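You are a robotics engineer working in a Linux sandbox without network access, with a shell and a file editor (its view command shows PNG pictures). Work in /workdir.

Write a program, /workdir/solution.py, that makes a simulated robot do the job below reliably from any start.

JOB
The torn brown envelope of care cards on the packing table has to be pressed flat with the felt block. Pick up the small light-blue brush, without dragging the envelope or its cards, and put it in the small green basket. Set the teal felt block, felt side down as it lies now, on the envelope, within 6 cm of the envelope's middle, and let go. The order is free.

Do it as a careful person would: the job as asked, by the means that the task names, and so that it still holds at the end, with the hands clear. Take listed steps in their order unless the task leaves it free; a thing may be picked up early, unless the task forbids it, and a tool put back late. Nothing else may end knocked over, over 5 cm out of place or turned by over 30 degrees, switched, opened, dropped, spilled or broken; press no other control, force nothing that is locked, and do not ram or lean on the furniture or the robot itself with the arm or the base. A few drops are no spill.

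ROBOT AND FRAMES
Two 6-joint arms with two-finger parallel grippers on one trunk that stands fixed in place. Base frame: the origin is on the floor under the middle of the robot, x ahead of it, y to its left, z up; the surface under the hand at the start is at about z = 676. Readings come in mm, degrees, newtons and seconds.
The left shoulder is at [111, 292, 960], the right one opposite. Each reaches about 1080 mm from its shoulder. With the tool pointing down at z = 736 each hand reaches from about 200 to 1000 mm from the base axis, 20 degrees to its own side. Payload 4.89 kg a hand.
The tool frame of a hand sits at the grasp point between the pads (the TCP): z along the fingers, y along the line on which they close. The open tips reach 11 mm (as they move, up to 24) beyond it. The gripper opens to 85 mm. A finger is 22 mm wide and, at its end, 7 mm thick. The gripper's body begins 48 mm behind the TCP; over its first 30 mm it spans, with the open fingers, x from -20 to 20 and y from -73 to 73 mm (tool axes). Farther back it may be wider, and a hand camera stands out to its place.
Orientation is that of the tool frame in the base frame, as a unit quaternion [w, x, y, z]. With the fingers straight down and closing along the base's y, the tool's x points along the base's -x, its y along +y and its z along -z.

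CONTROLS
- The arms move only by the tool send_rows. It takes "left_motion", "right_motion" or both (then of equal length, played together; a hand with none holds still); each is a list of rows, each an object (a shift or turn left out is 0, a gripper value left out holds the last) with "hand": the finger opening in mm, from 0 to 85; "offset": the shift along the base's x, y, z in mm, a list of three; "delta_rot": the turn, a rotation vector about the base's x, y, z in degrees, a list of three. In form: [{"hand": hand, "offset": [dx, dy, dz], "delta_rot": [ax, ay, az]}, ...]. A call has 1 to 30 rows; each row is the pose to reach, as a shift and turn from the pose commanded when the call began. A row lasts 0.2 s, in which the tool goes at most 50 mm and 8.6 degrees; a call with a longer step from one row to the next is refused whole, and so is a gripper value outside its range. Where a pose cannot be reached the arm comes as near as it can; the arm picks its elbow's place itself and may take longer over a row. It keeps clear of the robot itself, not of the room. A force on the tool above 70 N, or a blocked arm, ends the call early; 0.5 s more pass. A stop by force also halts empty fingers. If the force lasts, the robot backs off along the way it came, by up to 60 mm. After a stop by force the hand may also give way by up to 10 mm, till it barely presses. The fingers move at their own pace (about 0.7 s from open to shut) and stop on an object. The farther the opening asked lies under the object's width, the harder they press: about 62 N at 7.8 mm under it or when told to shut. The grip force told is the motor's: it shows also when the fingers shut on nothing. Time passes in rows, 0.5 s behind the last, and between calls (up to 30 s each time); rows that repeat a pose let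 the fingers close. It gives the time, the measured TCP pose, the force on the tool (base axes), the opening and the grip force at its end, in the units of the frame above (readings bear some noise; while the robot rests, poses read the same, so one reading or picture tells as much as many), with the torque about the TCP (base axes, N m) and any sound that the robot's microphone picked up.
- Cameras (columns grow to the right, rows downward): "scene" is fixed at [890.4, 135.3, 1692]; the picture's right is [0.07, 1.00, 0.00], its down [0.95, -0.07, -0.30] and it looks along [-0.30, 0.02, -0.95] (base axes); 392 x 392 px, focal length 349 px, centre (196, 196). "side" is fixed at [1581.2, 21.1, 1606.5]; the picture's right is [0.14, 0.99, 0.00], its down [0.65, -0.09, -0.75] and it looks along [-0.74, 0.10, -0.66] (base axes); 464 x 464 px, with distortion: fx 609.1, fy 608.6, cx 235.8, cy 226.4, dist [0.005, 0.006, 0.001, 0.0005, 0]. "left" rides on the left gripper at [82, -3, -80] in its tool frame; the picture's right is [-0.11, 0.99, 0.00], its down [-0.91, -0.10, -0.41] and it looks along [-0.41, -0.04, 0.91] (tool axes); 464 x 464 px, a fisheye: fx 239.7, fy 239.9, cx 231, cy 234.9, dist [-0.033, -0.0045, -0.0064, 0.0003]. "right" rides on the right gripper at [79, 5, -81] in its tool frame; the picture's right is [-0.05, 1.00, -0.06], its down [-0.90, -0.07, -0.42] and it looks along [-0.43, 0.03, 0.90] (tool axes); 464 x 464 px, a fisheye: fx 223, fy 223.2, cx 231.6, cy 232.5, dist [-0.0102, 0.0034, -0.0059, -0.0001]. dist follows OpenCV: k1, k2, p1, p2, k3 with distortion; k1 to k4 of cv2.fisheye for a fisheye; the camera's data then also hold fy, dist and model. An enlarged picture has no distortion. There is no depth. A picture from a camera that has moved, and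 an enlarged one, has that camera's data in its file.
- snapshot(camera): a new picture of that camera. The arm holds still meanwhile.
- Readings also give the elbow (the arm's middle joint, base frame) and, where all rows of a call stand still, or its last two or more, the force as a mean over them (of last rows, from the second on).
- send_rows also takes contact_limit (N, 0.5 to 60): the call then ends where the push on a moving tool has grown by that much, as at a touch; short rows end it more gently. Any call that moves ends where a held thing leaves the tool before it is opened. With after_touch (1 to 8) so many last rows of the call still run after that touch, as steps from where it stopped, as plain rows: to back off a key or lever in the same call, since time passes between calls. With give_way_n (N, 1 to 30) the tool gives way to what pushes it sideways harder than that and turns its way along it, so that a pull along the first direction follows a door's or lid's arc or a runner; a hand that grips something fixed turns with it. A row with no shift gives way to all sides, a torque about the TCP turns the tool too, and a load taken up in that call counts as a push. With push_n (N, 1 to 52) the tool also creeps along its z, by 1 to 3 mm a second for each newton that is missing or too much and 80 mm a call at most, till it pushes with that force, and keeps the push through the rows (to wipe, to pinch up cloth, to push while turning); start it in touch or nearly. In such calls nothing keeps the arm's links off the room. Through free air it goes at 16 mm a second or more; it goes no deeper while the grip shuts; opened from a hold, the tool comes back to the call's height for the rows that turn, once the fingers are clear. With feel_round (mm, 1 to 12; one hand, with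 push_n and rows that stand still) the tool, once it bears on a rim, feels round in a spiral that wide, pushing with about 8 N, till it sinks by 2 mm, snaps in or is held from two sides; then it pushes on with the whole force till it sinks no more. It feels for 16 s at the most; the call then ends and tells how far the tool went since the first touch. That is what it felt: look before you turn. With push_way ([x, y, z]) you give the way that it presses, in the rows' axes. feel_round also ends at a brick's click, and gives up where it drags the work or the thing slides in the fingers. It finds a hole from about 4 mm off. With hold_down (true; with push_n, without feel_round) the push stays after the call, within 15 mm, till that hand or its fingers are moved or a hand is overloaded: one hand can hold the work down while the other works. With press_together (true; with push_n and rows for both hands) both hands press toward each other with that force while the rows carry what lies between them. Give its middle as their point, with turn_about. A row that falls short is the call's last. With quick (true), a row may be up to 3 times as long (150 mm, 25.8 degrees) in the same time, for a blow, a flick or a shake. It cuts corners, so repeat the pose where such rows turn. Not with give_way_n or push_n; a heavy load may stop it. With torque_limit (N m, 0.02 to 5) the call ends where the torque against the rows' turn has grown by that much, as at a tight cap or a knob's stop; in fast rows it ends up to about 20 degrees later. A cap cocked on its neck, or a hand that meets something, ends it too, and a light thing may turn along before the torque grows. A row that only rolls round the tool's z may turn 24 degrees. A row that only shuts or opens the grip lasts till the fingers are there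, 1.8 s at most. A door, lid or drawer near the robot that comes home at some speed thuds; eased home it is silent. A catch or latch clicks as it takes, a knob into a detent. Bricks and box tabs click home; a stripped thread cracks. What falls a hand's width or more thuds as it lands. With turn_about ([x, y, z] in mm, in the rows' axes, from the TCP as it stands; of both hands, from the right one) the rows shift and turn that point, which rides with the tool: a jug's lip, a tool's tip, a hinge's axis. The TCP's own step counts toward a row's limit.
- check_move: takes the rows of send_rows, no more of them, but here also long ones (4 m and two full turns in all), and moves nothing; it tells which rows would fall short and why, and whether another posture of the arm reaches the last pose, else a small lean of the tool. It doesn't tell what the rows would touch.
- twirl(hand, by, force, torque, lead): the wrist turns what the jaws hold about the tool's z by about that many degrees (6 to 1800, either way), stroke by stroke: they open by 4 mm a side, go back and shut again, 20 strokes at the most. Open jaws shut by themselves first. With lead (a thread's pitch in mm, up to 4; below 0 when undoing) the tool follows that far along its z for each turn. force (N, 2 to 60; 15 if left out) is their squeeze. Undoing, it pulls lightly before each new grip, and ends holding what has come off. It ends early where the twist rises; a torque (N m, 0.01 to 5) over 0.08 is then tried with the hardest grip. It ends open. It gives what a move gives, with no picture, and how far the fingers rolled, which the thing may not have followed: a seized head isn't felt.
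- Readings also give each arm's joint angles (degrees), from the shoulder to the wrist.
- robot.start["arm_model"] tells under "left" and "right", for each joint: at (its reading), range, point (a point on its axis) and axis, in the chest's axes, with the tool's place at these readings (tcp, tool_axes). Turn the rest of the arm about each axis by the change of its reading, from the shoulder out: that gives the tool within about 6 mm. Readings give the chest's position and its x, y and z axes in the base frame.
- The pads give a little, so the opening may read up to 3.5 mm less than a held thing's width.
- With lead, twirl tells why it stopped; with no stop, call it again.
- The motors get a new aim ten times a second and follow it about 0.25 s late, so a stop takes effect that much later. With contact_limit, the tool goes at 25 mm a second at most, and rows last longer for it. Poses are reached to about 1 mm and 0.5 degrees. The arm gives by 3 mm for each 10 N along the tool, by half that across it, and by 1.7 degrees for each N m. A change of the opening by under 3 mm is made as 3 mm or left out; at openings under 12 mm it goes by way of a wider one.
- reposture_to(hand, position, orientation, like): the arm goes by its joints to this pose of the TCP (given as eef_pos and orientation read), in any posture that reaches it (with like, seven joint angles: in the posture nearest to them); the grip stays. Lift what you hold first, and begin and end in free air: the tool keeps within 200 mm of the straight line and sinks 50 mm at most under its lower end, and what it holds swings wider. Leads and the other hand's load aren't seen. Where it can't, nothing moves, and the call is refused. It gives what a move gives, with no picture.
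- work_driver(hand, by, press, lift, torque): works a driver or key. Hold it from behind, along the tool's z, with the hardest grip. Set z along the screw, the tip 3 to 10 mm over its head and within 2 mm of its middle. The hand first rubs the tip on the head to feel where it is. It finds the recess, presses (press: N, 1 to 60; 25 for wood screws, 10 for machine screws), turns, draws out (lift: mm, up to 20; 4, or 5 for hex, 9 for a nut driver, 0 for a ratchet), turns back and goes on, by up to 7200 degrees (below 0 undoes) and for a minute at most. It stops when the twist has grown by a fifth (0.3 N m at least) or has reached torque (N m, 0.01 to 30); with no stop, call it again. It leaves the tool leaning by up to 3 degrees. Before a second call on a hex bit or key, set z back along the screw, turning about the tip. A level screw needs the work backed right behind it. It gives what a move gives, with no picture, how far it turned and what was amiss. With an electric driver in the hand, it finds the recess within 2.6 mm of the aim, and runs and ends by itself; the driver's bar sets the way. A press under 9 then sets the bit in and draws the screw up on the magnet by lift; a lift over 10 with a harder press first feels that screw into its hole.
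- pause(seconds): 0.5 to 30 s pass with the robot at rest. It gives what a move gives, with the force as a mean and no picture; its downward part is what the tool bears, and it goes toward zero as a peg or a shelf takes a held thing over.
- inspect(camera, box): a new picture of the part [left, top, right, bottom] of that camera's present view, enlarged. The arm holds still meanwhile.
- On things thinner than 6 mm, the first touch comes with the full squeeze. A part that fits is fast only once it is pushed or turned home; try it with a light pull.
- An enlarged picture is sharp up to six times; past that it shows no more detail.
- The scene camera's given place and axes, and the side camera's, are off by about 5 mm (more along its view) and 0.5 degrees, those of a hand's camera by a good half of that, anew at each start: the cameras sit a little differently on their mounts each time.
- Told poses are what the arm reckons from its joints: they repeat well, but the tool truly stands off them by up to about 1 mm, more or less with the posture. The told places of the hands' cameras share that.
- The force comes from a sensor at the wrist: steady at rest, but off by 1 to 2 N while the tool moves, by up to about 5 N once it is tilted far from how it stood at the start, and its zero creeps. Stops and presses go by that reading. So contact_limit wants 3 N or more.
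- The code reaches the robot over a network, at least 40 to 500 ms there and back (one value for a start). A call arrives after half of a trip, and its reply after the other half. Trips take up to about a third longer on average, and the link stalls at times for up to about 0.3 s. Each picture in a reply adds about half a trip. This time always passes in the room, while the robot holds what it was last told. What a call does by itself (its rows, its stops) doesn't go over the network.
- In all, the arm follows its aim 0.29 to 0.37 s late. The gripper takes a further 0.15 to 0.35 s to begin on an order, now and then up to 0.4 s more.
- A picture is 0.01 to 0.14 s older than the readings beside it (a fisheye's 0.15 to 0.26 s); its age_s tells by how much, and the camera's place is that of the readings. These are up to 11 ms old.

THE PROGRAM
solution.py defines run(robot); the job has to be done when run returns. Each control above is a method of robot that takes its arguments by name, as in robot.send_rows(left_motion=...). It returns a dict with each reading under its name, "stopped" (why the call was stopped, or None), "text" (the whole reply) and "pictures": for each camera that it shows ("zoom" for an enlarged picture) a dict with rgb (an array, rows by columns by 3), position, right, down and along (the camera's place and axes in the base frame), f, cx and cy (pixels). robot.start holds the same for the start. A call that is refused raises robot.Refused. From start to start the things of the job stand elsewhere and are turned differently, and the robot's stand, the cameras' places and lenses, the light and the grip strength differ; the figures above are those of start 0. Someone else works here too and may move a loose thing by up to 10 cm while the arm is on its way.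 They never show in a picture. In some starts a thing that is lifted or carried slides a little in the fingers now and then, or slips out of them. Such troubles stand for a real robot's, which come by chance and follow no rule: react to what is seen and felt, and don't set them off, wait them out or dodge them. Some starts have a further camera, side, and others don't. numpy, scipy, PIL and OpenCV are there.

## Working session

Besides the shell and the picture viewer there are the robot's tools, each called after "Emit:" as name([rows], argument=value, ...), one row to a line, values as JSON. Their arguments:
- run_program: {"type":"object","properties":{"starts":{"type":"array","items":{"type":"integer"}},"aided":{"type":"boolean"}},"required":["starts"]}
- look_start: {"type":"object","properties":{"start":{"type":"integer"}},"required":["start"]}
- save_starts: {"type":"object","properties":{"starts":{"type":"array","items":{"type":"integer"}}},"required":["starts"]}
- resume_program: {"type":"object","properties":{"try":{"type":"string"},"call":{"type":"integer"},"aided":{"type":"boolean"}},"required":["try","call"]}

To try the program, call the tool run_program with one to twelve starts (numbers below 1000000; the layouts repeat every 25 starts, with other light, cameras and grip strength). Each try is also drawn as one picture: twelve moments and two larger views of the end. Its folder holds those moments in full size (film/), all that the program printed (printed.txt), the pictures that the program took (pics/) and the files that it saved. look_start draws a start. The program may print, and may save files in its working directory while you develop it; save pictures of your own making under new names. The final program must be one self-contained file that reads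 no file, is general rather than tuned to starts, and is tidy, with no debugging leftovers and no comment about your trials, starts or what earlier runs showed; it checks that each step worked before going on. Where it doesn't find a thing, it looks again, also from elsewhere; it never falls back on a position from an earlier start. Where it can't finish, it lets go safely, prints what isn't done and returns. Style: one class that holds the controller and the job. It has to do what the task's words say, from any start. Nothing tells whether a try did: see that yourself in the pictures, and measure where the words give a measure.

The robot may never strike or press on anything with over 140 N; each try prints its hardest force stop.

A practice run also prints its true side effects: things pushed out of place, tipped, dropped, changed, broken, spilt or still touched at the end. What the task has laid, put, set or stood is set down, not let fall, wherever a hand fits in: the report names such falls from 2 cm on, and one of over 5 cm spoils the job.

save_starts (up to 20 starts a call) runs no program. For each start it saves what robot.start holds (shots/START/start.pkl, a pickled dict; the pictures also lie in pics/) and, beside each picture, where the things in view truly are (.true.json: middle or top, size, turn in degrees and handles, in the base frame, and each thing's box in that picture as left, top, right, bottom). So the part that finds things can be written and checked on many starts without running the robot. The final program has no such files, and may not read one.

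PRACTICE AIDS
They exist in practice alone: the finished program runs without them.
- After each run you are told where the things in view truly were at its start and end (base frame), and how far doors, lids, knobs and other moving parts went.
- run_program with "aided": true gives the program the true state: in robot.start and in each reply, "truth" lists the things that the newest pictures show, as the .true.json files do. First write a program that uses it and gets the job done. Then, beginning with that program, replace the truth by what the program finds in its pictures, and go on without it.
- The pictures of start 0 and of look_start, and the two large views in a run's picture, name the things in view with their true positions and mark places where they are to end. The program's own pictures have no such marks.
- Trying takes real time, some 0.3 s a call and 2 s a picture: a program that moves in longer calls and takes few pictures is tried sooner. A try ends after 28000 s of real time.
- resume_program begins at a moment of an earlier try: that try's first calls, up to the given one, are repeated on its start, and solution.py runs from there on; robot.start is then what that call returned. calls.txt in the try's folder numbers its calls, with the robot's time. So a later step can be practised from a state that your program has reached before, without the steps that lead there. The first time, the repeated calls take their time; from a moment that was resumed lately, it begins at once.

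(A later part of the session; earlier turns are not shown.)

Emit:
run_program(starts=[5,6,7,8,13,14,15,16])

```text
start 5: the program ran to its end; ended at 113 s after 45 calls; force stops 0; side effects: none; picture: runs/007_start5/film.png
truly, at the start (base frame, mm): small blue brush middle [968.0, -70.0, 719.0], turned 19.0 degrees; small green basket top [602.0, -237.0, 705.0], turned 89.0 degrees; teal felt block middle [755.0, 73.0, 719.0], turned -44.0 degrees; torn brown envelope middle [919.0, -18.0, 702.0]; small green basket middle [602.0, -237.0, 729.0], turned 89.0 degrees; bare quilted pillow middle [754.0, 377.0, 748.0]
truly, at the end (base frame, mm): small blue brush middle [602.0, -236.0, 723.0], turned 87.0 degrees; small green basket top [602.0, -237.0, 705.0], turned 89.0 degrees; teal felt block middle [924.0, -24.0, 721.0], turned -119.0 degrees; torn brown envelope middle [919.0, -18.0, 702.0]; small green basket middle [602.0, -237.0, 729.0], turned 89.0 degrees; bare quilted pillow middle [754.0, 377.0, 748.0]
truly, parts that move: tape roller turns from 0 (shut) to 360 (open) degrees: 0 at the start, 0 to 0 on the way, 0 at the end; tape drum turns from 0 (shut) to 360 (open) degrees: 0 at the start, 0 to 0 on the way, 0 at the end
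Done: the brush in the basket.
Done: the felt block on the envelope.

start 6: the program ran to its end; ended at 114 s after 46 calls; force stops 0; side effects: none; picture: runs/007_start6/film.png
truly, at the start (base frame, mm): small blue brush middle [921.0, 74.0, 772.0], turned 23.0 degrees; small green basket top [544.0, -131.0, 758.0], turned 93.0 degrees; teal felt block middle [584.0, 200.0, 772.0], turned 111.0 degrees; torn brown envelope middle [864.0, 125.0, 755.0]; bare quilted pillow middle [659.0, 533.0, 804.0]; small green basket middle [544.0, -131.0, 782.0], turned 93.0 degrees
truly, at the end (base frame, mm): small blue brush middle [544.0, -129.0, 776.0], turned 93.0 degrees; small green basket top [544.0, -131.0, 758.0], turned 93.0 degrees; teal felt block middle [872.0, 130.0, 776.0], turned 98.0 degrees; torn brown envelope middle [864.0, 125.0, 754.0]; small green basket middle [544.0, -131.0, 782.0], turned 93.0 degrees; bare quilted pillow middle [659.0, 533.0, 804.0]
truly, parts that move: tape roller turns from 0 (shut) to 360 (open) degrees: 0 at the start, 0 to 0 on the way, 0 at the end; tape drum turns from 0 (shut) to 360 (open) degrees: 0 at the start, 0 to 0 on the way, 0 at the end
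Done: the brush in the basket.
Done: the felt block on the envelope.

start 7: the program ran to its end; ended at 177 s after 97 calls; force stops 0; side effects: none; picture: runs/007_start7/film.png
truly, at the start (base frame, mm): small blue brush middle [972.0, -28.0, 757.0], turned 14.0 degrees; small green basket top [569.0, -172.0, 743.0], turned 84.0 degrees; teal felt block middle [701.0, 14.0, 757.0], turned 92.0 degrees; torn brown envelope middle [925.0, 31.0, 740.0]; small green basket middle [569.0, -172.0, 769.0], turned 84.0 degrees; lint roller middle [322.0, -575.0, 766.0], turned 73.0 degrees
truly, at the end (base frame, mm): small blue brush middle [564.0, -175.0, 761.0], turned 89.0 degrees; small green basket top [568.0, -168.0, 743.0], turned 84.0 degrees; teal felt block middle [929.0, 21.0, 760.0], turned 40.0 degrees; torn brown envelope middle [925.0, 32.0, 740.0]; small green basket middle [568.0, -168.0, 769.0], turned 84.0 degrees; lint roller middle [322.0, -575.0, 766.0], turned 73.0 degrees
truly, parts that move: tape roller turns from 0 (shut) to 360 (open) degrees: 0 at the start, 0 to 0 on the way, 0 at the end; tape drum turns from 0 (shut) to 360 (open) degrees: 0 at the start, 0 to 0 on the way, 0 at the end
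Done: the brush in the basket.
Not done: the felt block on the envelope.

start 8: the program ran to its end; ended at 118 s after 46 calls; force stops 0; side effects: none; picture: runs/007_start8/film.png
truly, at the start (base frame, mm): small blue brush middle [873.0, 6.0, 715.0], turned 16.0 degrees; small green basket top [507.0, -144.0, 702.0], turned 87.0 degrees; teal felt block middle [437.0, 255.0, 714.0], turned 35.0 degrees; torn brown envelope middle [828.0, 59.0, 700.0]; small green basket middle [507.0, -144.0, 726.0], turned 87.0 degrees; bare quilted pillow middle [681.0, 454.0, 745.0]; quilted pillow middle [947.0, -361.0, 748.0]
truly, at the end (base frame, mm): small blue brush middle [510.0, -144.0, 719.0], turned 83.0 degrees; small green basket top [507.0, -144.0, 702.0], turned 87.0 degrees; teal felt block middle [832.0, 62.0, 717.0], turned -1.0 degrees; torn brown envelope middle [828.0, 59.0, 699.0]; bare quilted pillow middle [681.0, 454.0, 745.0]; small green basket middle [507.0, -144.0, 726.0], turned 87.0 degrees; lint roller middle [346.0, -561.0, 723.0], turned 106.0 degrees
truly, parts that move: tape roller turns from 0 (shut) to 360 (open) degrees: -0 at the start, -0 to -0 on the way, -0 at the end; tape drum turns from 0 (shut) to 360 (open) degrees: -0 at the start, -0 to -0 on the way, -0 at the end
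Done: the brush in the basket.
Done: the felt block on the envelope.

start 13: the program ran to its end; ended at 99 s after 45 calls; force stops 0; side effects: none; picture: runs/007_start13/film.png
truly, at the start (base frame, mm): small blue brush middle [926.0, -96.0, 779.0], turned 13.0 degrees; small green basket top [518.0, -237.0, 765.0], turned 83.0 degrees; teal felt block middle [386.0, 204.0, 779.0], turned -172.0 degrees; torn brown envelope middle [879.0, -35.0, 762.0]; small green basket middle [518.0, -237.0, 790.0], turned 83.0 degrees; bare quilted pillow middle [743.0, 405.0, 812.0]; care card middle [899.0, -24.0, 764.0], its own corners [[976.0, -77.0, 763.0], [975.0, 31.0, 762.0], [821.0, 30.0, 762.0], [822.0, -78.0, 761.0]], 100% lying open; care card middle [905.0, -23.0, 763.0], its own corners [[981.0, -79.0, 762.0], [983.0, 30.0, 761.0], [829.0, 33.0, 761.0], [827.0, -76.0, 761.0]], 100% lying open; care card middle [908.0, -21.0, 762.0], its own corners [[982.0, -79.0, 761.0], [988.0, 29.0, 761.0], [834.0, 38.0, 761.0], [827.0, -70.0, 761.0]], 100% lying open
truly, at the end (base frame, mm): small blue brush middle [518.0, -235.0, 784.0], turned 84.0 degrees; small green basket top [518.0, -237.0, 765.0], turned 83.0 degrees; teal felt block middle [886.0, -42.0, 783.0], turned 69.0 degrees; torn brown envelope middle [879.0, -35.0, 762.0]; small green basket middle [518.0, -237.0, 790.0], turned 83.0 degrees; bare quilted pillow middle [743.0, 405.0, 812.0]
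truly, parts that move: tape roller turns from 0 (shut) to 360 (open) degrees: 0 at the start, 0 to 0 on the way, 0 at the end; tape drum turns from 0 (shut) to 360 (open) degrees: 0 at the start, 0 to 0 on the way, 0 at the end
Done: the brush in the basket.
Done: the felt block on the envelope.

start 14: the program ran to its end; ended at 98 s after 45 calls; force stops 0; side effects: none; picture: runs/007_start14/film.png
truly, at the start (base frame, mm): small blue brush middle [947.0, 106.0, 785.0], turned 21.0 degrees; small green basket top [555.0, -90.0, 771.0], turned 91.0 degrees; teal felt block middle [376.0, 206.0, 785.0], turned -116.0 degrees; torn brown envelope middle [892.0, 161.0, 768.0]; small green basket middle [555.0, -90.0, 796.0], turned 91.0 degrees; bare quilted pillow middle [696.0, 585.0, 819.0]
truly, at the end (base frame, mm): small blue brush middle [555.0, -90.0, 789.0], turned 91.0 degrees; small green basket top [555.0, -90.0, 771.0], turned 91.0 degrees; teal felt block middle [900.0, 164.0, 788.0], turned -86.0 degrees; torn brown envelope middle [892.0, 161.0, 768.0]
truly, parts that move: tape roller turns from 0 (shut) to 360 (open) degrees: 0 at the start, 0 to 0 on the way, 0 at the end; tape drum turns from 0 (shut) to 360 (open) degrees: 0 at the start, 0 to 0 on the way, 0 at the end
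Done: the brush in the basket.
Done: the felt block on the envelope.

start 15: the program ran to its end; ended at 366 s after 196 calls; force stops 0; side effects: block lies mostly off the cloth; picture: runs/007_start15/film.png
truly, at the start (base frame, mm): small blue brush middle [1031.0, -50.0, 776.0], turned 17.0 degrees; small green basket top [631.0, -221.0, 763.0], turned 88.0 degrees; teal felt block middle [536.0, 120.0, 777.0], turned 174.0 degrees; torn brown envelope middle [980.0, 7.0, 759.0]; small green basket middle [631.0, -221.0, 788.0], turned 88.0 degrees
truly, at the end (base frame, mm): small blue brush middle [630.0, -219.0, 780.0], turned 87.0 degrees; small green basket top [631.0, -221.0, 763.0], turned 88.0 degrees; teal felt block middle [674.0, 21.0, 777.0], turned 44.0 degrees; torn brown envelope middle [980.0, 7.0, 760.0]; small green basket middle [631.0, -221.0, 788.0], turned 88.0 degrees
truly, parts that move: tape roller turns from 0 (shut) to 360 (open) degrees: 0 at the start, 0 to 0 on the way, 0 at the end; tape drum turns from 0 (shut) to 360 (open) degrees: 0 at the start, 0 to 0 on the way, 0 at the end
Done: the brush in the basket.
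Not done: the felt block on the envelope.

start 16: the program ran to its end; ended at 242 s after 113 calls; force stops 0; side effects: basket was pushed out of place; basket hangs over the edge; picture: runs/007_start16/film.png
truly, at the start (base frame, mm): small blue brush middle [935.0, -110.0, 759.0], turned 17.0 degrees; small green basket top [542.0, -273.0, 745.0], turned 87.0 degrees; teal felt block middle [617.0, -75.0, 757.0], turned -143.0 degrees; torn brown envelope middle [885.0, -53.0, 742.0]; small green basket middle [542.0, -273.0, 769.0], turned 87.0 degrees; bare quilted pillow middle [725.0, 372.0, 792.0]; lint roller middle [362.0, -697.0, 767.0], turned 48.0 degrees
truly, at the end (base frame, mm): small blue brush middle [265.0, -367.0, 763.0], turned 129.0 degrees; small green basket top [266.0, -369.0, 745.0], turned 128.0 degrees; teal felt block middle [890.0, -59.0, 761.0], turned -17.0 degrees; torn brown envelope middle [885.0, -53.0, 742.0]; bare quilted pillow middle [725.0, 372.0, 792.0]; small green basket middle [266.0, -369.0, 769.0], turned 128.0 degrees
truly, parts that move: tape roller turns from 0 (shut) to 360 (open) degrees: -0 at the start, -0 to -0 on the way, -0 at the end; tape drum turns from 0 (shut) to 360 (open) degrees: -0 at the start, -0 to -0 on the way, -0 at the end
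Done: the brush in the basket.
Done: the felt block on the envelope.
```

```bash
cd /workdir; cat runs/007_start16/log.txt | cut -c1-170
```

```text
> survey
  find basket ['01scene', '02right', '03left', '04side'] far basket [539.8, -274.9, 744.0] yaw 87 roll 0 sc 1.00 q 0.92 sh 1.00
  find envelope ['01scene', '02right', '03left', '04side'] far envelope [887.0, -54.4, 744.0] yaw -1 roll 0 sc 1.02 q 0.71 sh 1.00
  find block ['01scene', '02right', '03left', '04side'] far block [618.6, -72.1, 744.0] yaw 38 roll 0 sc 1.01 q 0.86 sh 1.00
> search brush [887.0, -54.0, 744.0]
  find brush ['05scene', '06side'] far brush [880.4, -121.8, 745.5] yaw 17 roll 0 sc 1.02 q 0.76 sh 1.00
< search None
< survey None table 744.0
  grasp right cost 14 room 26 lean 0 open 60 camz 84 0.1s
    8.6 left 12 [479.6, 329.9, 1143.8] w 85.2 0.0
> touch_table
    13.0 right 18 [743.4, -194.4, 857.8] w 0.0 31.1
> calibrate_camera
< calibrate_camera None [ 0.1 -1.7  0. ] 0.75
  find basket ['08right'] near None
  find block ['08right'] near block [618.5, -67.8, 744.0] yaw 37 roll 0 sc 0.89 q 0.87 sh 0.71
    20.7 right 30 [743.1, -195.3, 764.1] w 0.0 31.6 stopped in row 30 (right hand): touch
    22.1 right 17 [743.1, -194.9, 764.1] w 0.0 31.2 stopped in row 3 (right hand): touch
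    24.6 right 9 [743.4, -194.8, 864.0] w 0.0 31.9
< touch_table None table 740.3423727505706
> take brush
  grasp right cost 14 room 26 lean 0 open 60 camz 84 0.1s
  grasp left cost 81 room 40 lean 30 open 60 camz 113 0.3s
  grasp right cost 14 room 26 lean 0 open 60 camz 84 0.1s
    30.7 right 23 [880.1, -122.0, 885.0] w 85.2 0.0
  find envelope ['09right'] near envelope [901.9, -54.3, 740.3] yaw -1 roll 0 sc 1.03 q 0.72 sh 0.96
  find brush ['09right'] near brush [893.8, -123.2, 741.8] yaw 17 roll 0 sc 1.05 q 0.71 sh 1.00
  grasp right cost 11 room 17 lean 0 open 60 camz 84 0.1s
    34.1 right 6 [894.3, -122.9, 845.2] w 60.4 0.1
    37.9 right 15 [893.9, -122.6, 785.7] w 60.4 0.1
  find brush ['10right'] near brush [893.5, -122.9, 741.8] yaw 17 roll 0 sc 1.05 q 0.74 sh 1.00
    41.6 right 3 [893.8, -122.6, 784.9] w 30.0 37.5
    43.8 right 7 [893.8, -123.2, 813.4] w 30.0 38.0
< take True
> put brush
    48.7 right 20 [536.8, -318.7, 871.2] w 29.6 38.1
  find basket ['11right'] near basket [473.1, -283.2, 740.3] yaw 91 roll 0 sc 1.03 q 0.98 sh 0.60
    55.3 right 27 [473.1, -239.1, 873.3] w 29.6 38.5
  find basket ['12right'] near basket [353.5, -354.8, 740.3] yaw 127 roll 0 sc 1.04 q 0.91 sh 0.55
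    60.1 right 18 [393.2, -372.5, 874.3] w 29.6 38.0
  find basket ['13right'] near basket [234.1, -369.4, 740.3] yaw 122 roll 0 sc 1.22 q 0.92 sh 0.64
< put False
> put_aside
    64.5 right 16 [568.3, -211.7, 812.0] w 29.6 37.6
    67.2 right 18 [569.1, -212.0, 793.4] w 29.6 38.3 stopped in row 10 (right hand): touch
    68.6 right 11 [568.2, -212.0, 793.3] w 29.6 38.4 stopped in row 4 (right hand): touch
    70.4 right 3 [567.3, -212.1, 793.3] w 44.0 0.1
    73.0 right 9 [567.0, -212.0, 900.2] w 44.0 0.0
    75.0 right 3 [567.1, -212.0, 900.2] w 85.2 0.0
< put_aside None
  find block ['14right'] near block [616.1, -71.9, 740.3] yaw 37 roll 0 sc 1.00 q 0.92 sh 1.00
  find brush ['14right'] near brush [567.5, -212.1, 740.3] yaw 151 roll 0 sc 1.05 q 0.70 sh 1.00
> search basket
  find basket ['15scene', '16side'] far None
> look_over [234.0, -369.0, 740.0]
    81.3 right 18 [276.3, -435.7, 966.1] w 85.2 0.0
< look_over 
  find basket ['17right'] far basket [260.1, -378.8, 740.3] yaw 122 roll 0 sc 1.03 q 0.92 sh 1.00
< search None
> take brush
  grasp left cost 26 room 40 lean 0 open 60 camz 86 0.4s
  grasp left cost 26 room 40 lean 0 open 60 camz 86 0.1s
  grasp right cost 61 room 40 lean 35 open 60 camz 114 1.9s
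    87.4 right 13 [479.9, -329.6, 1140.2] w 85.2 0.0
    94.1 left 29 [567.4, -212.6, 883.6] w 85.2 0.1
  find block ['18left'] near block [618.3, -78.2, 740.3] yaw 37 roll 0 sc 1.00 q 0.86 sh 1.00
  find brush ['18left'] near brush [571.4, -215.0, 740.3] yaw 151 roll 0 sc 1.05 q 0.73 sh 1.00
  grasp left cost 0 room 40 lean 0 open 60 camz 86 0.1s
    97.3 left 6 [571.3, -214.0, 843.5] w 60.4 0.0
    101.1 left 15 [571.8, -215.3, 784.0] w 60.4 0.1
  find brush ['19left'] near brush [570.6, -214.7, 740.3] yaw 151 roll 0 sc 1.05 q 0.76 sh 1.00
    104.0 left 3 [571.8, -215.3, 784.3] w 30.4 37.3
    106.2 left 7 [571.5, -215.2, 811.7] w 30.4 37.1
< take True
> put brush
    108.7 left 18 [525.7, -261.4, 848.3] w 30.4 37.3 left hand out of reach, approached as far as the arm can: row 8 (row 8: the arm would meet the other arm; short by 21
    109.8 left 19 [525.8, -261.3, 848.3] w 30.4 37.3 left hand out of reach, approached as far as the arm can: row 1 (row 1: the arm would meet the other arm; short by 8.
    110.8 left 12 [525.8, -261.3, 848.3] w 30.4 37.2 left hand out of reach, approached as far as the arm can: row 1 (row 1: the arm would meet the other arm; short by 9.
    111.9 left 12 [525.8, -261.3, 848.3] w 30.4 37.6 left hand out of reach, approached as far as the arm can: row 1 (row 1: the arm would meet the other arm; short by 9.
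    112.9 left 12 [525.8, -261.3, 848.3] w 30.4 36.9 left hand out of reach, approached as far as the arm can: row 1 (row 1: the arm would meet the other arm; short by 9.
< put False
> put_aside
    114.0 left 10 [525.8, -261.3, 848.3] w 30.4 37.1 left hand out of reach, approached as far as the arm can: row 1 (row 1: the arm would meet the other arm; short by 4.
    116.6 left 25 [526.1, -261.4, 801.8] w 22.0 0.1 stopped in row 11 (left hand): the held thing left the tool; the commanded pose is now the measured one
    118.2 left 3 [526.1, -261.5, 801.5] w 36.0 0.1
    120.0 left 8 [526.0, -261.2, 850.3] w 36.0 0.1 left hand out of reach, approached as far as the arm can: row 5 (row 5: the arm would meet the other arm; short by 18.0
    122.2 left 3 [526.0, -261.2, 850.2] w 84.8 0.1
< put_aside None
  find basket ['20left'] near None
  find block ['20left'] near None
  find brush ['20left'] near brush [527.4, -269.6, 740.3] yaw 156 roll 0 sc 1.05 q 0.75 sh 1.00
> search basket
  find basket ['21scene', '22side'] far None
> look_over [260.0, -379.0, 740.0]
    125.2 left 11 [526.0, -261.2, 850.2] w 84.8 0.1 left hand out of reach, approached as far as the arm can: row 1 (row 1: the arm would meet the other arm; short by 9.0
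< look_over 
  find basket ['23left'] far None
  find basket ['24scene', '25side', '26left', '27right'] far basket [258.1, -381.1, 740.3] yaw 122 roll 0 sc 1.02 q 0.83 sh 0.86
< search None
> take brush
  grasp left cost 1 room 40 lean 0 open 60 camz 86 0.2s
  grasp left cost 1 room 40 lean 0 open 60 camz 86 0.1s
  grasp right cost 88 room 40 lean 30 open 60 camz 112 1.9s
    135.6 left 26 [480.1, 329.8, 1139.9] w 84.8 0.2
    139.5 right 15 [534.6, -271.8, 885.5] w 85.2 0.1
  find block ['28right'] near block [618.1, -71.1, 740.3] yaw 37 roll 0 sc 1.00 q 0.85 sh 0.80
  find brush ['28right'] near brush [524.3, -267.2, 740.3] yaw 156 roll 0 sc 1.05 q 0.61 sh 1.00
  grasp right cost 62 room 40 lean 30 open 60 camz 112 2.0s
    144.5 right 6 [532.1, -269.3, 846.0] w 60.4 0.1
    148.3 right 15 [531.3, -268.6, 785.2] w 60.4 0.1
  find brush ['29right'] near brush [524.3, -266.2, 740.3] yaw 157 roll 0 sc 1.05 q 0.76 sh 1.00
    151.5 right 3 [531.4, -268.6, 785.4] w 30.0 37.2
    153.7 right 7 [531.3, -268.6, 813.2] w 30.0 37.6
< take True
> put brush
    158.7 right 24 [330.6, -452.3, 871.3] w 22.4 0.0 stopped in row 22 (right hand): the held thing left the tool; the commanded pose is now the measured one
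< put False
    160.3 right 3 [330.4, -452.2, 871.3] w 36.4 0.0
    162.3 right 6 [330.3, -452.2, 911.2] w 36.4 0.0
    164.5 right 3 [330.3, -452.1, 911.2] w 84.8 0.1
  find basket ['30right'] near basket [265.2, -366.9, 740.3] yaw 128 roll 0 sc 1.03 q 0.89 sh 1.00
  find brush ['30right'] near brush [417.9, -537.4, 740.3] yaw 121 roll 0 sc 1.05 q 0.70 sh 1.00
> take brush
  grasp right cost 53 room 40 lean 30 open 60 camz 112 1.2s
  grasp left cost 91 room 40 lean 35 open 60 camz 114 0.3s
  grasp right cost 53 room 40 lean 30 open 60 camz 112 1.1s
    171.4 right 11 [421.6, -544.1, 886.1] w 84.8 0.0
  find basket ['31right'] near None
  find brush ['31right'] near brush [416.2, -535.3, 740.3] yaw 121 roll 0 sc 1.05 q 0.63 sh 1.00
  grasp right cost 52 room 40 lean 30 open 60 camz 112 1.1s
    175.3 right 6 [420.4, -541.7, 845.3] w 60.8 0.1
    179.1 right 15 [420.6, -542.1, 786.1] w 60.8 0.1
  find brush ['32right'] near brush [415.8, -534.6, 740.3] yaw 121 roll 0 sc 1.05 q 0.80 sh 1.00
    182.1 right 3 [420.6, -542.1, 786.3] w 30.4 37.4
    184.2 right 7 [420.3, -541.7, 814.2] w 30.4 37.5
< take True
> put brush
    187.9 right 14 [297.2, -407.4, 875.1] w 30.4 37.5
  find basket ['33right'] near basket [265.7, -367.3, 740.3] yaw 129 roll 0 sc 1.03 q 0.86 sh 0.73
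    194.2 right 29 [299.1, -408.5, 791.0] w 30.4 37.7 stopped in row 26 (right hand): touch
< put True
    196.0 right 3 [299.1, -408.5, 791.0] w 44.4 0.1
    198.6 right 9 [299.0, -408.4, 900.7] w 44.4 0.1
    200.6 right 3 [299.0, -408.4, 900.6] w 85.2 0.0
  find basket ['34right'] near basket [266.4, -368.1, 740.3] yaw 129 roll 0 sc 1.03 q 0.90 sh 0.91
  find brush ['34right'] near brush [292.7, -400.7, 745.0] yaw 129 roll 0 sc 1.05 q 0.56 sh 1.00
> take block
  grasp right cost 15 room 40 lean 10 open 69 camz 97 0.1s
  grasp left cost 50 room 40 lean 20 open 69 camz 107 0.1s
  grasp right cost 15 room 40 lean 10 open 69 camz 97 0.1s
    208.1 right 28 [620.1, -69.5, 869.0] w 85.2 0.0
  find block ['35right'] near block [614.7, -75.1, 740.3] yaw 37 roll 0 sc 1.00 q 0.85 sh 1.00
  grasp right cost 15 room 40 lean 10 open 69 camz 97 0.1s
    210.5 right 6 [616.5, -73.8, 828.2] w 69.2 0.1
    214.3 right 15 [616.7, -73.8, 769.9] w 69.2 0.0
  find block ['36right'] near block [616.2, -74.3, 740.3] yaw 37 roll 0 sc 1.00 q 0.86 sh 0.98
    217.5 right 3 [616.7, -73.7, 770.1] w 39.2 38.4
    219.7 right 7 [616.3, -73.3, 797.6] w 39.2 38.2
< take True
> put block
    224.3 right 19 [890.9, -57.8, 799.3] w 39.2 38.6
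  find envelope ['37right'] near envelope [901.1, -55.7, 740.3] yaw -2 roll 0 sc 1.03 q 0.63 sh 0.61
    227.8 right 17 [889.7, -58.6, 776.1] w 39.6 38.9 stopped in row 13 (right hand): touch
< put True
    229.6 right 3 [889.6, -58.5, 776.0] w 54.4 0.1
    232.6 right 10 [889.1, -58.7, 899.6] w 54.4 0.0
    234.6 right 3 [889.1, -58.7, 899.6] w 85.2 0.0
  find envelope ['38right'] near envelope [901.6, -55.6, 740.3] yaw -2 roll 0 sc 1.03 q 0.72 sh 0.95
  find block ['38right'] near block [891.1, -60.7, 741.8] yaw -18 roll 0 sc 1.00 q 0.83 sh 1.00
> review
    240.8 right 25 [480.3, -330.5, 1140.6] w 85.2 0.0
  find envelope ['39scene'] near envelope [888.6, -53.2, 740.3] yaw -1 roll 0 sc 1.03 q 0.71 sh 1.00
  find block ['39scene'] near block [876.4, -58.4, 741.8] yaw 163 roll 0 sc 1.00 q 0.89 sh 1.00
  find basket ['41scene'] near basket [247.2, -370.1, 740.3] yaw 128 roll 0 sc 1.03 q 0.80 sh 0.75
  find brush ['41scene'] near brush [275.9, -402.2, 745.0] yaw 128 roll 0 sc 1.05 q 0.57 sh 0.80
< review None
```

View /workdir/runs/007_start16/film.png

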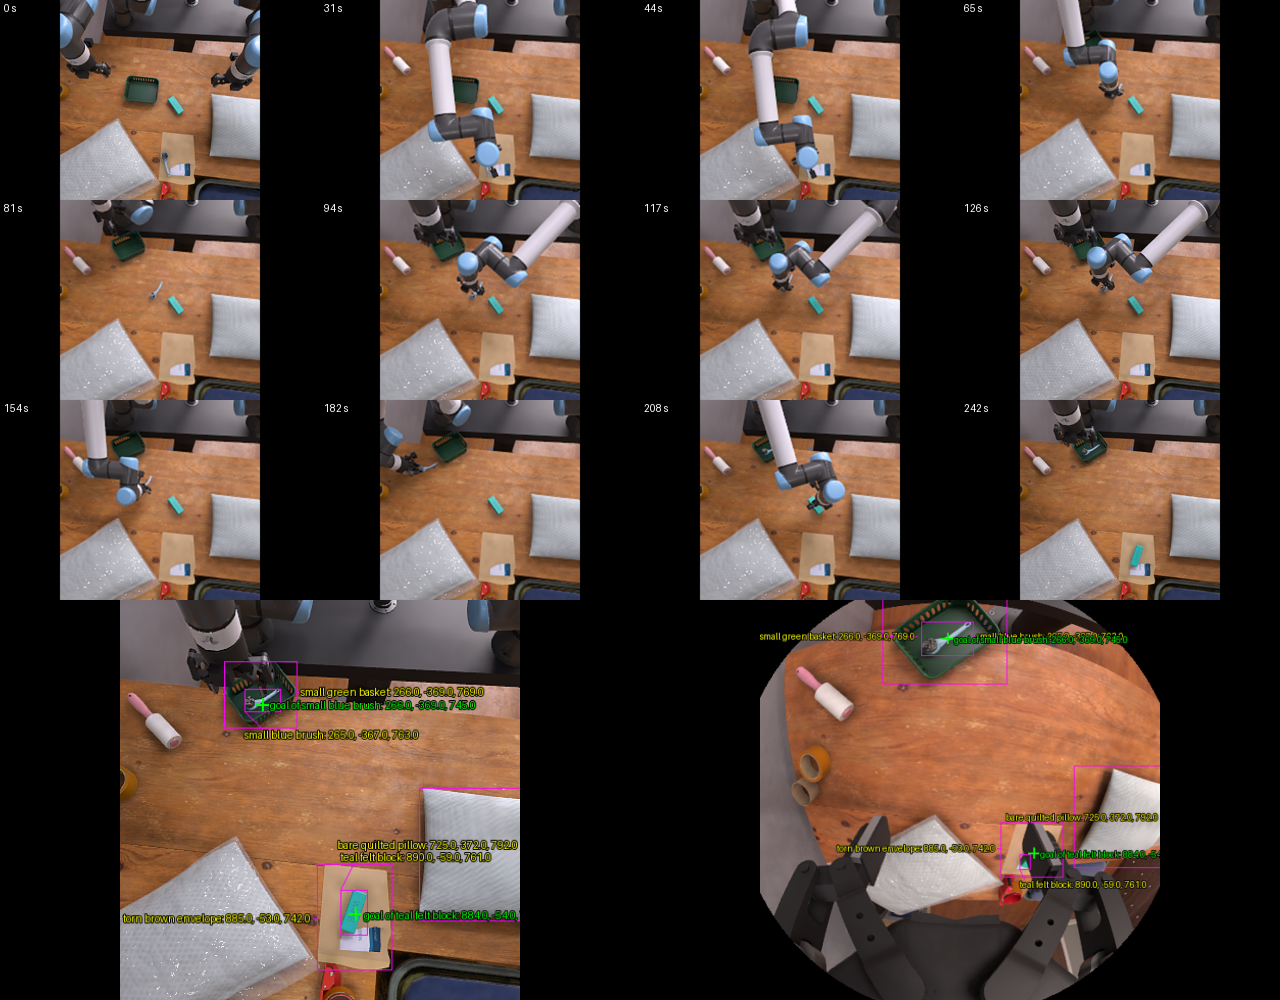

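```bash
cd /workdir; cat > dev/mv.py <<'E'
import sys, pickle, cv2, numpy as np, glob
def load(p):
    v = pickle.load(open(p,'rb')); im = cv2.imdecode(v['png'], cv2.IMREAD_UNCHANGED); v['rgb'] = np.ascontiguousarray(im[...,:3]); v['free'] = im[...,3]/255.
    return v
if __name__ == '__main__':
    cols, scale = int(sys.argv[1]), float(sys.argv[2]); ims=[]
    for a in sys.argv[3:]:
        run, ns = a.split(':')
        for n in ns.split(','):
            p = glob.glob(f'/workdir/runs/{run}/v{int(n):02d}[a-z]*.pkl')[0]; v = load(p)
            im = v['rgb'].astype(np.float32); im = 255*(im/255)**0.75
            im = cv2.resize(im.astype(np.uint8), (int(464*scale),)*2, interpolation=cv2.INTER_CUBIC)
            cv2.putText(im, run[4:]+' '+p.split('/')[-1][:-4], (4,14), 0, 0.5, (255,255,0), 1); ims.append(im)
    while len(ims)%cols: ims.append(0*ims[0])
    cv2.imwrite('/workdir/dev/pics/mv.png', np.vstack([np.hstack(ims[i:i+cols]) for i in range(0,len(ims),cols)])[...,::-1])
E
python3 dev/mv.py 3 1 007_start16:10,11,12,13,33 007_start5:11
```

```text
(no output)
```

View /workdir/dev/pics/mv.png

```text
The path /workdir/dev/pics/mv.png does not exist. Please provide a valid path.
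```

```bash
cd /workdir; ls . dev; mkdir -p dev/pics; python3 dev/mv.py 3 1 007_start16:10,11,12,13,33 007_start5:11; ls dev/pics
```

```text
.:
dev
mont.py
mp.py
pics
runs
shots
solution.py
start0
tt.py

dev:
aided.py
build.sh
col.py
ev.py
geo.py
ml.py
mv.py
o1.txt
o2.txt
o3.txt
o4.txt
p1_base.py
p2_room.py
p3_job.py
p4_log.py
shape.py
sweep.py
tf.py
tv.py
mv.png
```

View /workdir/dev/pics/mv.png

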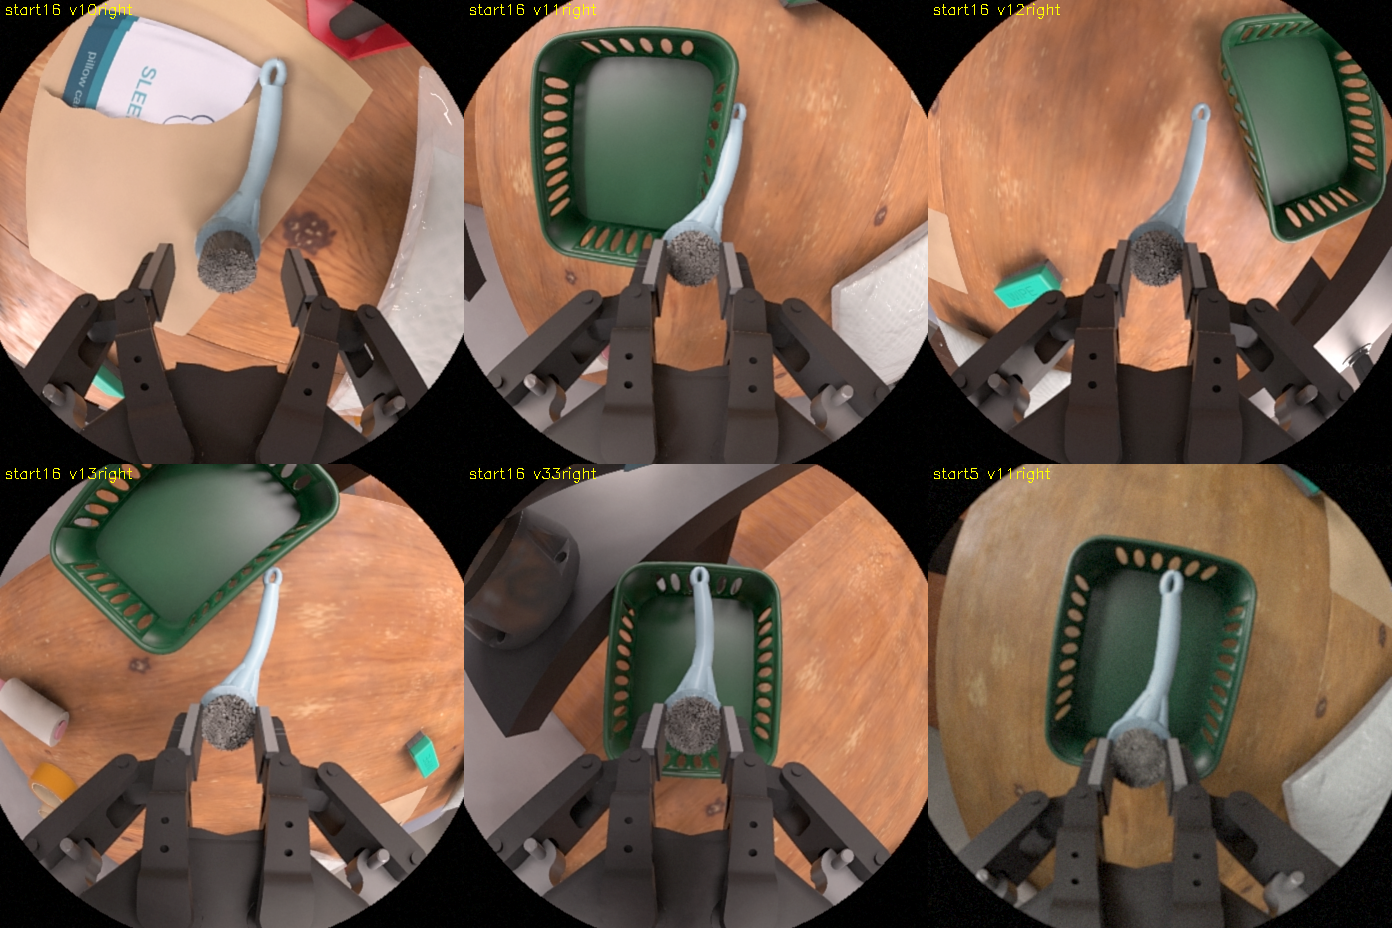

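```bash
cd /workdir; grep -v "grasp " runs/007_start7/log.txt | sed -n '/> take brush/,$p' | cut -c1-150 | head -120
```

```text
> take brush
    29.5 right 24 [930.2, -37.3, 884.1] w 85.2 0.1
  find envelope ['09right'] near envelope [941.5, 29.7, 738.4] yaw -5 roll 0 sc 1.05 q 0.69 sh 0.94
  find brush ['09right'] near brush [929.9, -38.8, 739.9] yaw 14 roll 0 sc 1.04 q 0.73 sh 1.00
    32.7 right 6 [926.8, -40.6, 845.4] w 60.5 0.1
    36.4 right 15 [926.5, -40.4, 785.0] w 60.5 0.0
  find brush ['10right'] near brush [929.5, -38.8, 739.9] yaw 14 roll 0 sc 1.04 q 0.80 sh 1.00
    39.7 right 3 [926.5, -40.3, 785.5] w 29.2 53.1
    42.5 right 7 [926.4, -40.4, 813.2] w 29.2 55.3
< take True
> put brush
    47.3 right 20 [562.1, -215.7, 877.4] w 28.9 52.7
  find basket ['11right'] near basket [568.9, -171.8, 738.4] yaw 84 roll 0 sc 1.11 q 0.97 sh 0.79
    49.1 right 4 [565.7, -218.6, 878.4] w 28.9 52.5
    54.6 right 30 [563.4, -219.1, 793.0] w 28.9 52.6 stopped in row 25 (right hand): touch
< put True
    56.3 right 3 [563.4, -219.1, 793.2] w 42.8 0.3
    58.8 right 9 [563.4, -219.2, 899.0] w 42.8 0.3
    60.6 right 3 [563.4, -219.2, 898.9] w 85.2 0.0
  find basket ['12right'] near basket [568.3, -167.2, 738.4] yaw 84 roll 0 sc 1.11 q 0.97 sh 0.97
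  find block ['12right'] near block [706.7, 24.2, 738.4] yaw 92 roll 0 sc 1.02 q 0.86 sh 0.96
  find brush ['12right'] near brush [563.1, -217.8, 743.4] yaw 89 roll 0 sc 1.04 q 0.77 sh 1.00
> take block
    65.9 right 16 [706.6, 19.1, 868.2] w 85.2 0.0
  find envelope ['13right'] near None
  find block ['13right'] near block [698.1, 7.9, 738.4] yaw 92 roll 0 sc 1.02 q 0.66 sh 1.00
    68.2 right 6 [698.8, 3.4, 827.2] w 69.2 0.2
    72.0 right 15 [698.5, 3.2, 768.1] w 69.2 0.1
  find block ['14right'] near block [697.5, 20.1, 738.4] yaw 92 roll 0 sc 1.02 q 0.61 sh 0.98
    74.7 right 9 [698.1, 2.8, 868.2] w 69.2 0.1
< take False
> take block
    77.3 right 8 [697.9, 15.8, 867.7] w 85.2 0.0
  find basket ['15right'] near None
  find envelope ['15right'] near None
  find block ['15right'] near block [698.1, 8.0, 738.4] yaw 92 roll 0 sc 1.02 q 0.65 sh 1.00
    79.7 right 6 [698.5, 2.6, 827.5] w 69.2 0.1
    83.4 right 15 [697.8, 3.4, 767.6] w 69.2 0.1
  find block ['16right'] near block [697.4, 20.1, 738.4] yaw 92 roll 0 sc 1.02 q 0.61 sh 0.98
    86.1 right 9 [698.2, 2.9, 867.8] w 69.2 0.0
< take False
> take block
    88.8 right 8 [697.7, 15.4, 867.1] w 85.2 0.0
  find basket ['17right'] near None
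  find envelope ['17right'] near None
  find block ['17right'] near block [703.3, 8.0, 738.4] yaw 91 roll 0 sc 1.02 q 0.66 sh 1.00
    91.2 right 6 [703.2, 3.7, 828.0] w 69.2 0.0
    94.9 right 15 [703.3, 2.8, 767.4] w 69.2 0.1
  find block ['18right'] near block [703.1, 20.5, 738.4] yaw 91 roll 0 sc 1.02 q 0.61 sh 0.98
    97.6 right 9 [703.4, 2.6, 868.0] w 69.2 0.0
< take False
> take block
    100.3 right 8 [703.0, 15.8, 867.5] w 85.2 0.0
  find envelope ['19right'] near None
  find block ['19right'] near block [698.0, 7.7, 738.4] yaw 92 roll 0 sc 1.02 q 0.66 sh 1.00
    102.6 right 6 [698.6, 3.1, 827.4] w 69.2 0.0
    106.3 right 15 [698.3, 3.1, 768.2] w 69.2 0.0
  find block ['20right'] near block [697.4, 20.2, 738.4] yaw 92 roll 0 sc 1.02 q 0.61 sh 0.98
    109.0 right 9 [698.1, 2.8, 867.9] w 69.2 0.1
< take False
> take block
    111.7 right 8 [697.9, 14.8, 867.7] w 85.2 0.0
  find basket ['21right'] near None
  find envelope ['21right'] near None
  find block ['21right'] near block [698.1, 7.9, 738.4] yaw 92 roll 0 sc 1.02 q 0.65 sh 1.00
    114.2 right 6 [698.1, 4.1, 828.0] w 69.2 0.1
    117.9 right 15 [697.9, 2.5, 767.6] w 69.2 0.0
  find block ['22right'] near block [697.3, 20.2, 738.4] yaw 92 roll 0 sc 1.02 q 0.61 sh 0.98
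    120.6 right 9 [698.0, 2.3, 867.7] w 69.2 0.0
< take False
> take block
    123.2 right 8 [697.9, 15.1, 867.4] w 85.2 0.0
  find basket ['23right'] near None
  find envelope ['23right'] near None
  find block ['23right'] near block [703.3, 8.4, 738.4] yaw 91 roll 0 sc 1.02 q 0.66 sh 1.00
    125.7 right 6 [703.5, 4.2, 828.2] w 69.2 0.1
    129.4 right 15 [703.1, 3.7, 767.3] w 69.2 0.0
  find block ['24right'] near block [703.1, 20.3, 738.4] yaw 91 roll 0 sc 1.02 q 0.61 sh 0.98
    132.1 right 9 [702.9, 3.1, 867.0] w 69.2 0.0
< take False
> take block
    134.0 right 4 [703.3, 15.9, 868.0] w 85.2 0.1
  find envelope ['25right'] near None
  find block ['25right'] near block [697.7, 8.2, 738.4] yaw 92 roll 0 sc 1.02 q 0.66 sh 1.00
    136.3 right 6 [698.0, 2.8, 827.6] w 69.2 0.1
    140.0 right 15 [698.2, 3.6, 767.9] w 69.2 0.0
  find block ['26right'] near block [697.3, 20.1, 738.4] yaw 92 roll 0 sc 1.02 q 0.60 sh 0.98
    142.8 right 9 [697.8, 3.4, 867.8] w 69.2 0.0
< take False
> take block
    145.5 right 8 [697.3, 15.1, 867.5] w 85.2 0.1
  find basket ['27right'] near None
  find envelope ['27right'] near None
  find block ['27right'] near block [697.7, 20.0, 738.4] yaw 91 roll 0 sc 1.02 q 0.65 sh 1.00
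    147.9 right 6 [697.6, 15.8, 828.0] w 69.2 0.1
    151.6 right 15 [698.1, 15.2, 767.6] w 69.2 0.1
  find block ['28right'] near block [697.2, 20.0, 738.4] yaw 92 roll 0 sc 1.02 q 0.61 sh 0.97
    153.9 right 3 [698.0, 15.2, 767.8] w 42.8 88.1
    156.0 right 7 [697.8, 15.2, 795.4] w 42.8 89.3
< take True
> put block
    158.7 right 10 [928.8, 21.6, 797.7] w 42.8 90.5
  find envelope ['29right'] near None
  find envelope ['30scene', '31side'] near None
< put False
> put_aside
    162.5 right 18 [929.0, 21.3, 774.4] w 42.8 90.0 stopped in row 12 (right hand): touch
    163.8 right 9 [929.2, 21.6, 774.7] w 42.8 90.6 stopped in row 4 (right hand): touch
    165.5 right 3 [929.0, 21.6, 774.4] w 57.2 0.0
    168.2 right 10 [929.0, 22.0, 898.2] w 57.2 0.1
    169.9 right 3 [929.0, 22.0, 898.3] w 85.2 0.1
< put_aside None
  find envelope ['32right'] near envelope [940.0, 28.6, 738.4] yaw -5 roll 0 sc 1.05 q 0.70 sh 0.94
  find block ['32right'] near block [924.2, 15.3, 739.9] yaw 37 roll 0 sc 1.02 q 0.63 sh 1.00
> search envelope
  find envelope ['33scene', '34side'] far envelope [945.3, 34.2, 738.4] yaw -5 roll 0 sc 1.05 q 0.76 sh 0.62
< search None
> review
    176.2 right 24 [479.6, -329.6, 1138.5] w 85.2 0.1
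  find basket ['35scene'] near basket [568.9, -172.9, 738.4] yaw 84 roll 0 sc 1.11 q 0.75 sh 1.00
```

```bash
cd /workdir; grep -v "  find" runs/007_start15/log.txt | sed -n '/> take block/,$p' | cut -c1-150 | head -90
```

```text
> take block
  grasp right cost 46 room 40 lean 30 open 68 camz 113 0.2s
  grasp left cost 66 room 40 lean 30 open 68 camz 110 0.1s
  grasp right cost 46 room 40 lean 30 open 68 camz 113 0.1s
    70.8 right 19 [543.6, 116.8, 886.4] w 84.7 0.0
  grasp right cost 45 room 40 lean 30 open 71 camz 113 0.1s
    73.5 right 6 [542.8, 118.8, 846.0] w 70.8 0.0
    77.3 right 15 [542.6, 118.2, 786.4] w 70.8 0.1
    80.4 right 3 [542.6, 118.1, 786.6] w 37.9 44.0
    82.7 right 7 [542.1, 118.0, 814.2] w 37.9 44.4
< take True
> put block
    88.6 right 25 [979.2, 1.2, 815.8] w 37.9 44.9
< put False
> put_aside
    93.5 right 13 [783.9, -45.3, 814.8] w 37.9 44.1
    96.9 right 18 [784.0, -44.9, 792.0] w 37.9 44.2 stopped in row 13 (right hand): touch
    98.4 right 9 [783.8, -44.8, 792.0] w 37.9 43.9 stopped in row 4 (right hand): touch
    100.2 right 3 [783.9, -44.8, 792.0] w 51.6 0.1
    103.1 right 10 [783.7, -45.5, 916.4] w 51.6 0.0
    105.2 right 3 [783.7, -45.5, 916.3] w 85.2 0.1
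< put_aside None
> search envelope
< search None
> take block
  grasp right cost 47 room 24 lean 40 open 71 camz 115 0.1s
  grasp left cost 73 room 24 lean 40 open 71 camz 113 0.1s
  grasp right cost 47 room 24 lean 40 open 71 camz 115 0.1s
    109.9 right 9 [778.1, -46.9, 885.3] w 85.2 0.2
  grasp right cost 47 room 24 lean 40 open 71 camz 115 0.1s
    112.6 right 6 [778.1, -47.3, 845.3] w 71.3 0.0
    116.5 right 15 [778.2, -47.1, 785.9] w 71.3 0.1
    119.1 right 3 [778.1, -47.1, 786.0] w 37.9 44.4
    121.4 right 7 [777.9, -47.2, 814.0] w 37.9 44.3
< take True
> put block
    124.3 right 10 [986.2, -3.1, 815.3] w 37.9 43.8
< put False
> put_aside
    129.3 right 14 [756.8, 73.9, 814.2] w 37.9 43.9
    133.2 right 18 [757.5, 74.2, 786.2] w 37.9 44.9 stopped in row 16 (right hand): touch
    134.5 right 6 [756.7, 74.2, 786.0] w 37.9 44.1 stopped in row 3 (right hand): touch
    136.4 right 3 [756.7, 74.3, 786.1] w 51.6 0.1
    139.2 right 10 [756.3, 74.2, 916.3] w 51.6 0.1
    141.2 right 3 [756.4, 74.2, 916.4] w 85.2 0.0
< put_aside None
> search envelope
< search None
> take block
  grasp right cost 44 room 40 lean 40 open 71 camz 115 0.1s
  grasp left cost 71 room 40 lean 30 open 71 camz 110 0.1s
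  grasp right cost 44 room 40 lean 40 open 71 camz 115 0.1s
    145.7 right 8 [756.4, 75.1, 885.9] w 85.2 0.1
  grasp right cost 44 room 40 lean 40 open 71 camz 115 0.1s
    148.4 right 6 [756.7, 74.9, 845.0] w 71.3 0.0
    152.3 right 15 [756.8, 74.7, 785.0] w 71.3 0.1
    155.7 right 3 [756.7, 74.7, 785.2] w 37.9 44.4
    157.9 right 7 [756.8, 74.6, 813.6] w 37.9 44.1
< take True
> put block
    161.0 right 11 [988.1, -7.9, 814.0] w 37.9 43.0
< put False
> put_aside
    165.9 right 13 [787.2, -48.3, 813.8] w 37.9 42.8
    169.8 right 18 [787.4, -48.1, 785.6] w 37.9 43.2 stopped in row 15 (right hand): touch
    171.2 right 6 [787.3, -48.2, 785.6] w 37.9 43.1 stopped in row 3 (right hand): touch
    173.1 right 3 [787.3, -48.2, 785.6] w 52.3 0.0
    176.0 right 10 [787.0, -48.3, 916.8] w 52.8 0.2
    178.0 right 3 [787.1, -48.2, 916.7] w 85.2 0.1
< put_aside None
> search envelope
< search None
> take block
  grasp right cost 42 room 23 lean 40 open 71 camz 115 0.1s
  grasp left cost 73 room 23 lean 40 open 71 camz 113 0.1s
  grasp right cost 42 room 23 lean 40 open 71 camz 115 0.1s
    182.6 right 8 [786.5, -48.6, 885.5] w 85.2 0.0
  grasp right cost 42 room 23 lean 40 open 71 camz 115 0.1s
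    185.4 right 6 [787.2, -48.7, 845.6] w 71.3 0.1
    189.3 right 15 [786.8, -48.6, 785.4] w 71.3 0.1
    192.4 right 3 [786.8, -48.6, 785.6] w 37.9 44.6
    194.7 right 7 [786.2, -48.2, 812.9] w 37.9 44.5
< take True
> put block
    197.4 right 9 [987.0, -3.7, 814.9] w 37.9 44.7
< put False
> put_aside
    203.1 right 16 [696.8, 14.4, 813.7] w 37.9 43.8
    206.9 right 18 [697.0, 14.3, 785.5] w 37.9 43.9 stopped in row 16 (right hand): touch
    208.3 right 6 [696.9, 14.4, 785.5] w 37.9 44.2 stopped in row 3 (right hand): touch
```

```bash
cd /workdir; grep  "find envelope" runs/007_start15/log.txt | cut -c1-150 | head -12; python3 dev/mv.py 3 1 007_start7:13,14,29 007_start15:15,16,17
```

```text
  find envelope ['01scene', '02right', '03left', '04side'] far envelope [993.8, -5.5, 760.0] yaw -1 roll 0 sc 1.06 q 0.70 sh 1.00
  find envelope ['09right'] near envelope [995.0, 8.9, 757.0] yaw -1 roll 0 sc 1.09 q 0.70 sh 0.92
  find envelope ['15right'] near None
  find envelope ['16scene', '17side'] near None
  find envelope ['18right'] near envelope [1002.7, 8.0, 757.0] yaw -1 roll 0 sc 1.09 q 0.75 sh 1.00
  find envelope ['19scene', '20side'] far envelope [1004.4, 12.4, 757.0] yaw -1 roll 0 sc 1.09 q 0.65 sh 0.83
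  find envelope ['21right'] near envelope [1002.6, 7.6, 757.0] yaw -1 roll 0 sc 1.09 q 0.75 sh 1.00
  find envelope ['23right'] near None
  find envelope ['24scene', '25side'] near None
  find envelope ['26right'] near envelope [1003.3, 3.0, 757.0] yaw -1 roll 0 sc 1.09 q 0.74 sh 0.98
  find envelope ['27scene', '28side'] far envelope [1004.4, 12.3, 757.0] yaw -1 roll 0 sc 1.09 q 0.65 sh 0.83
  find envelope ['29right'] near envelope [1004.0, 2.5, 757.0] yaw -1 roll 0 sc 1.09 q 0.74 sh 0.98
```

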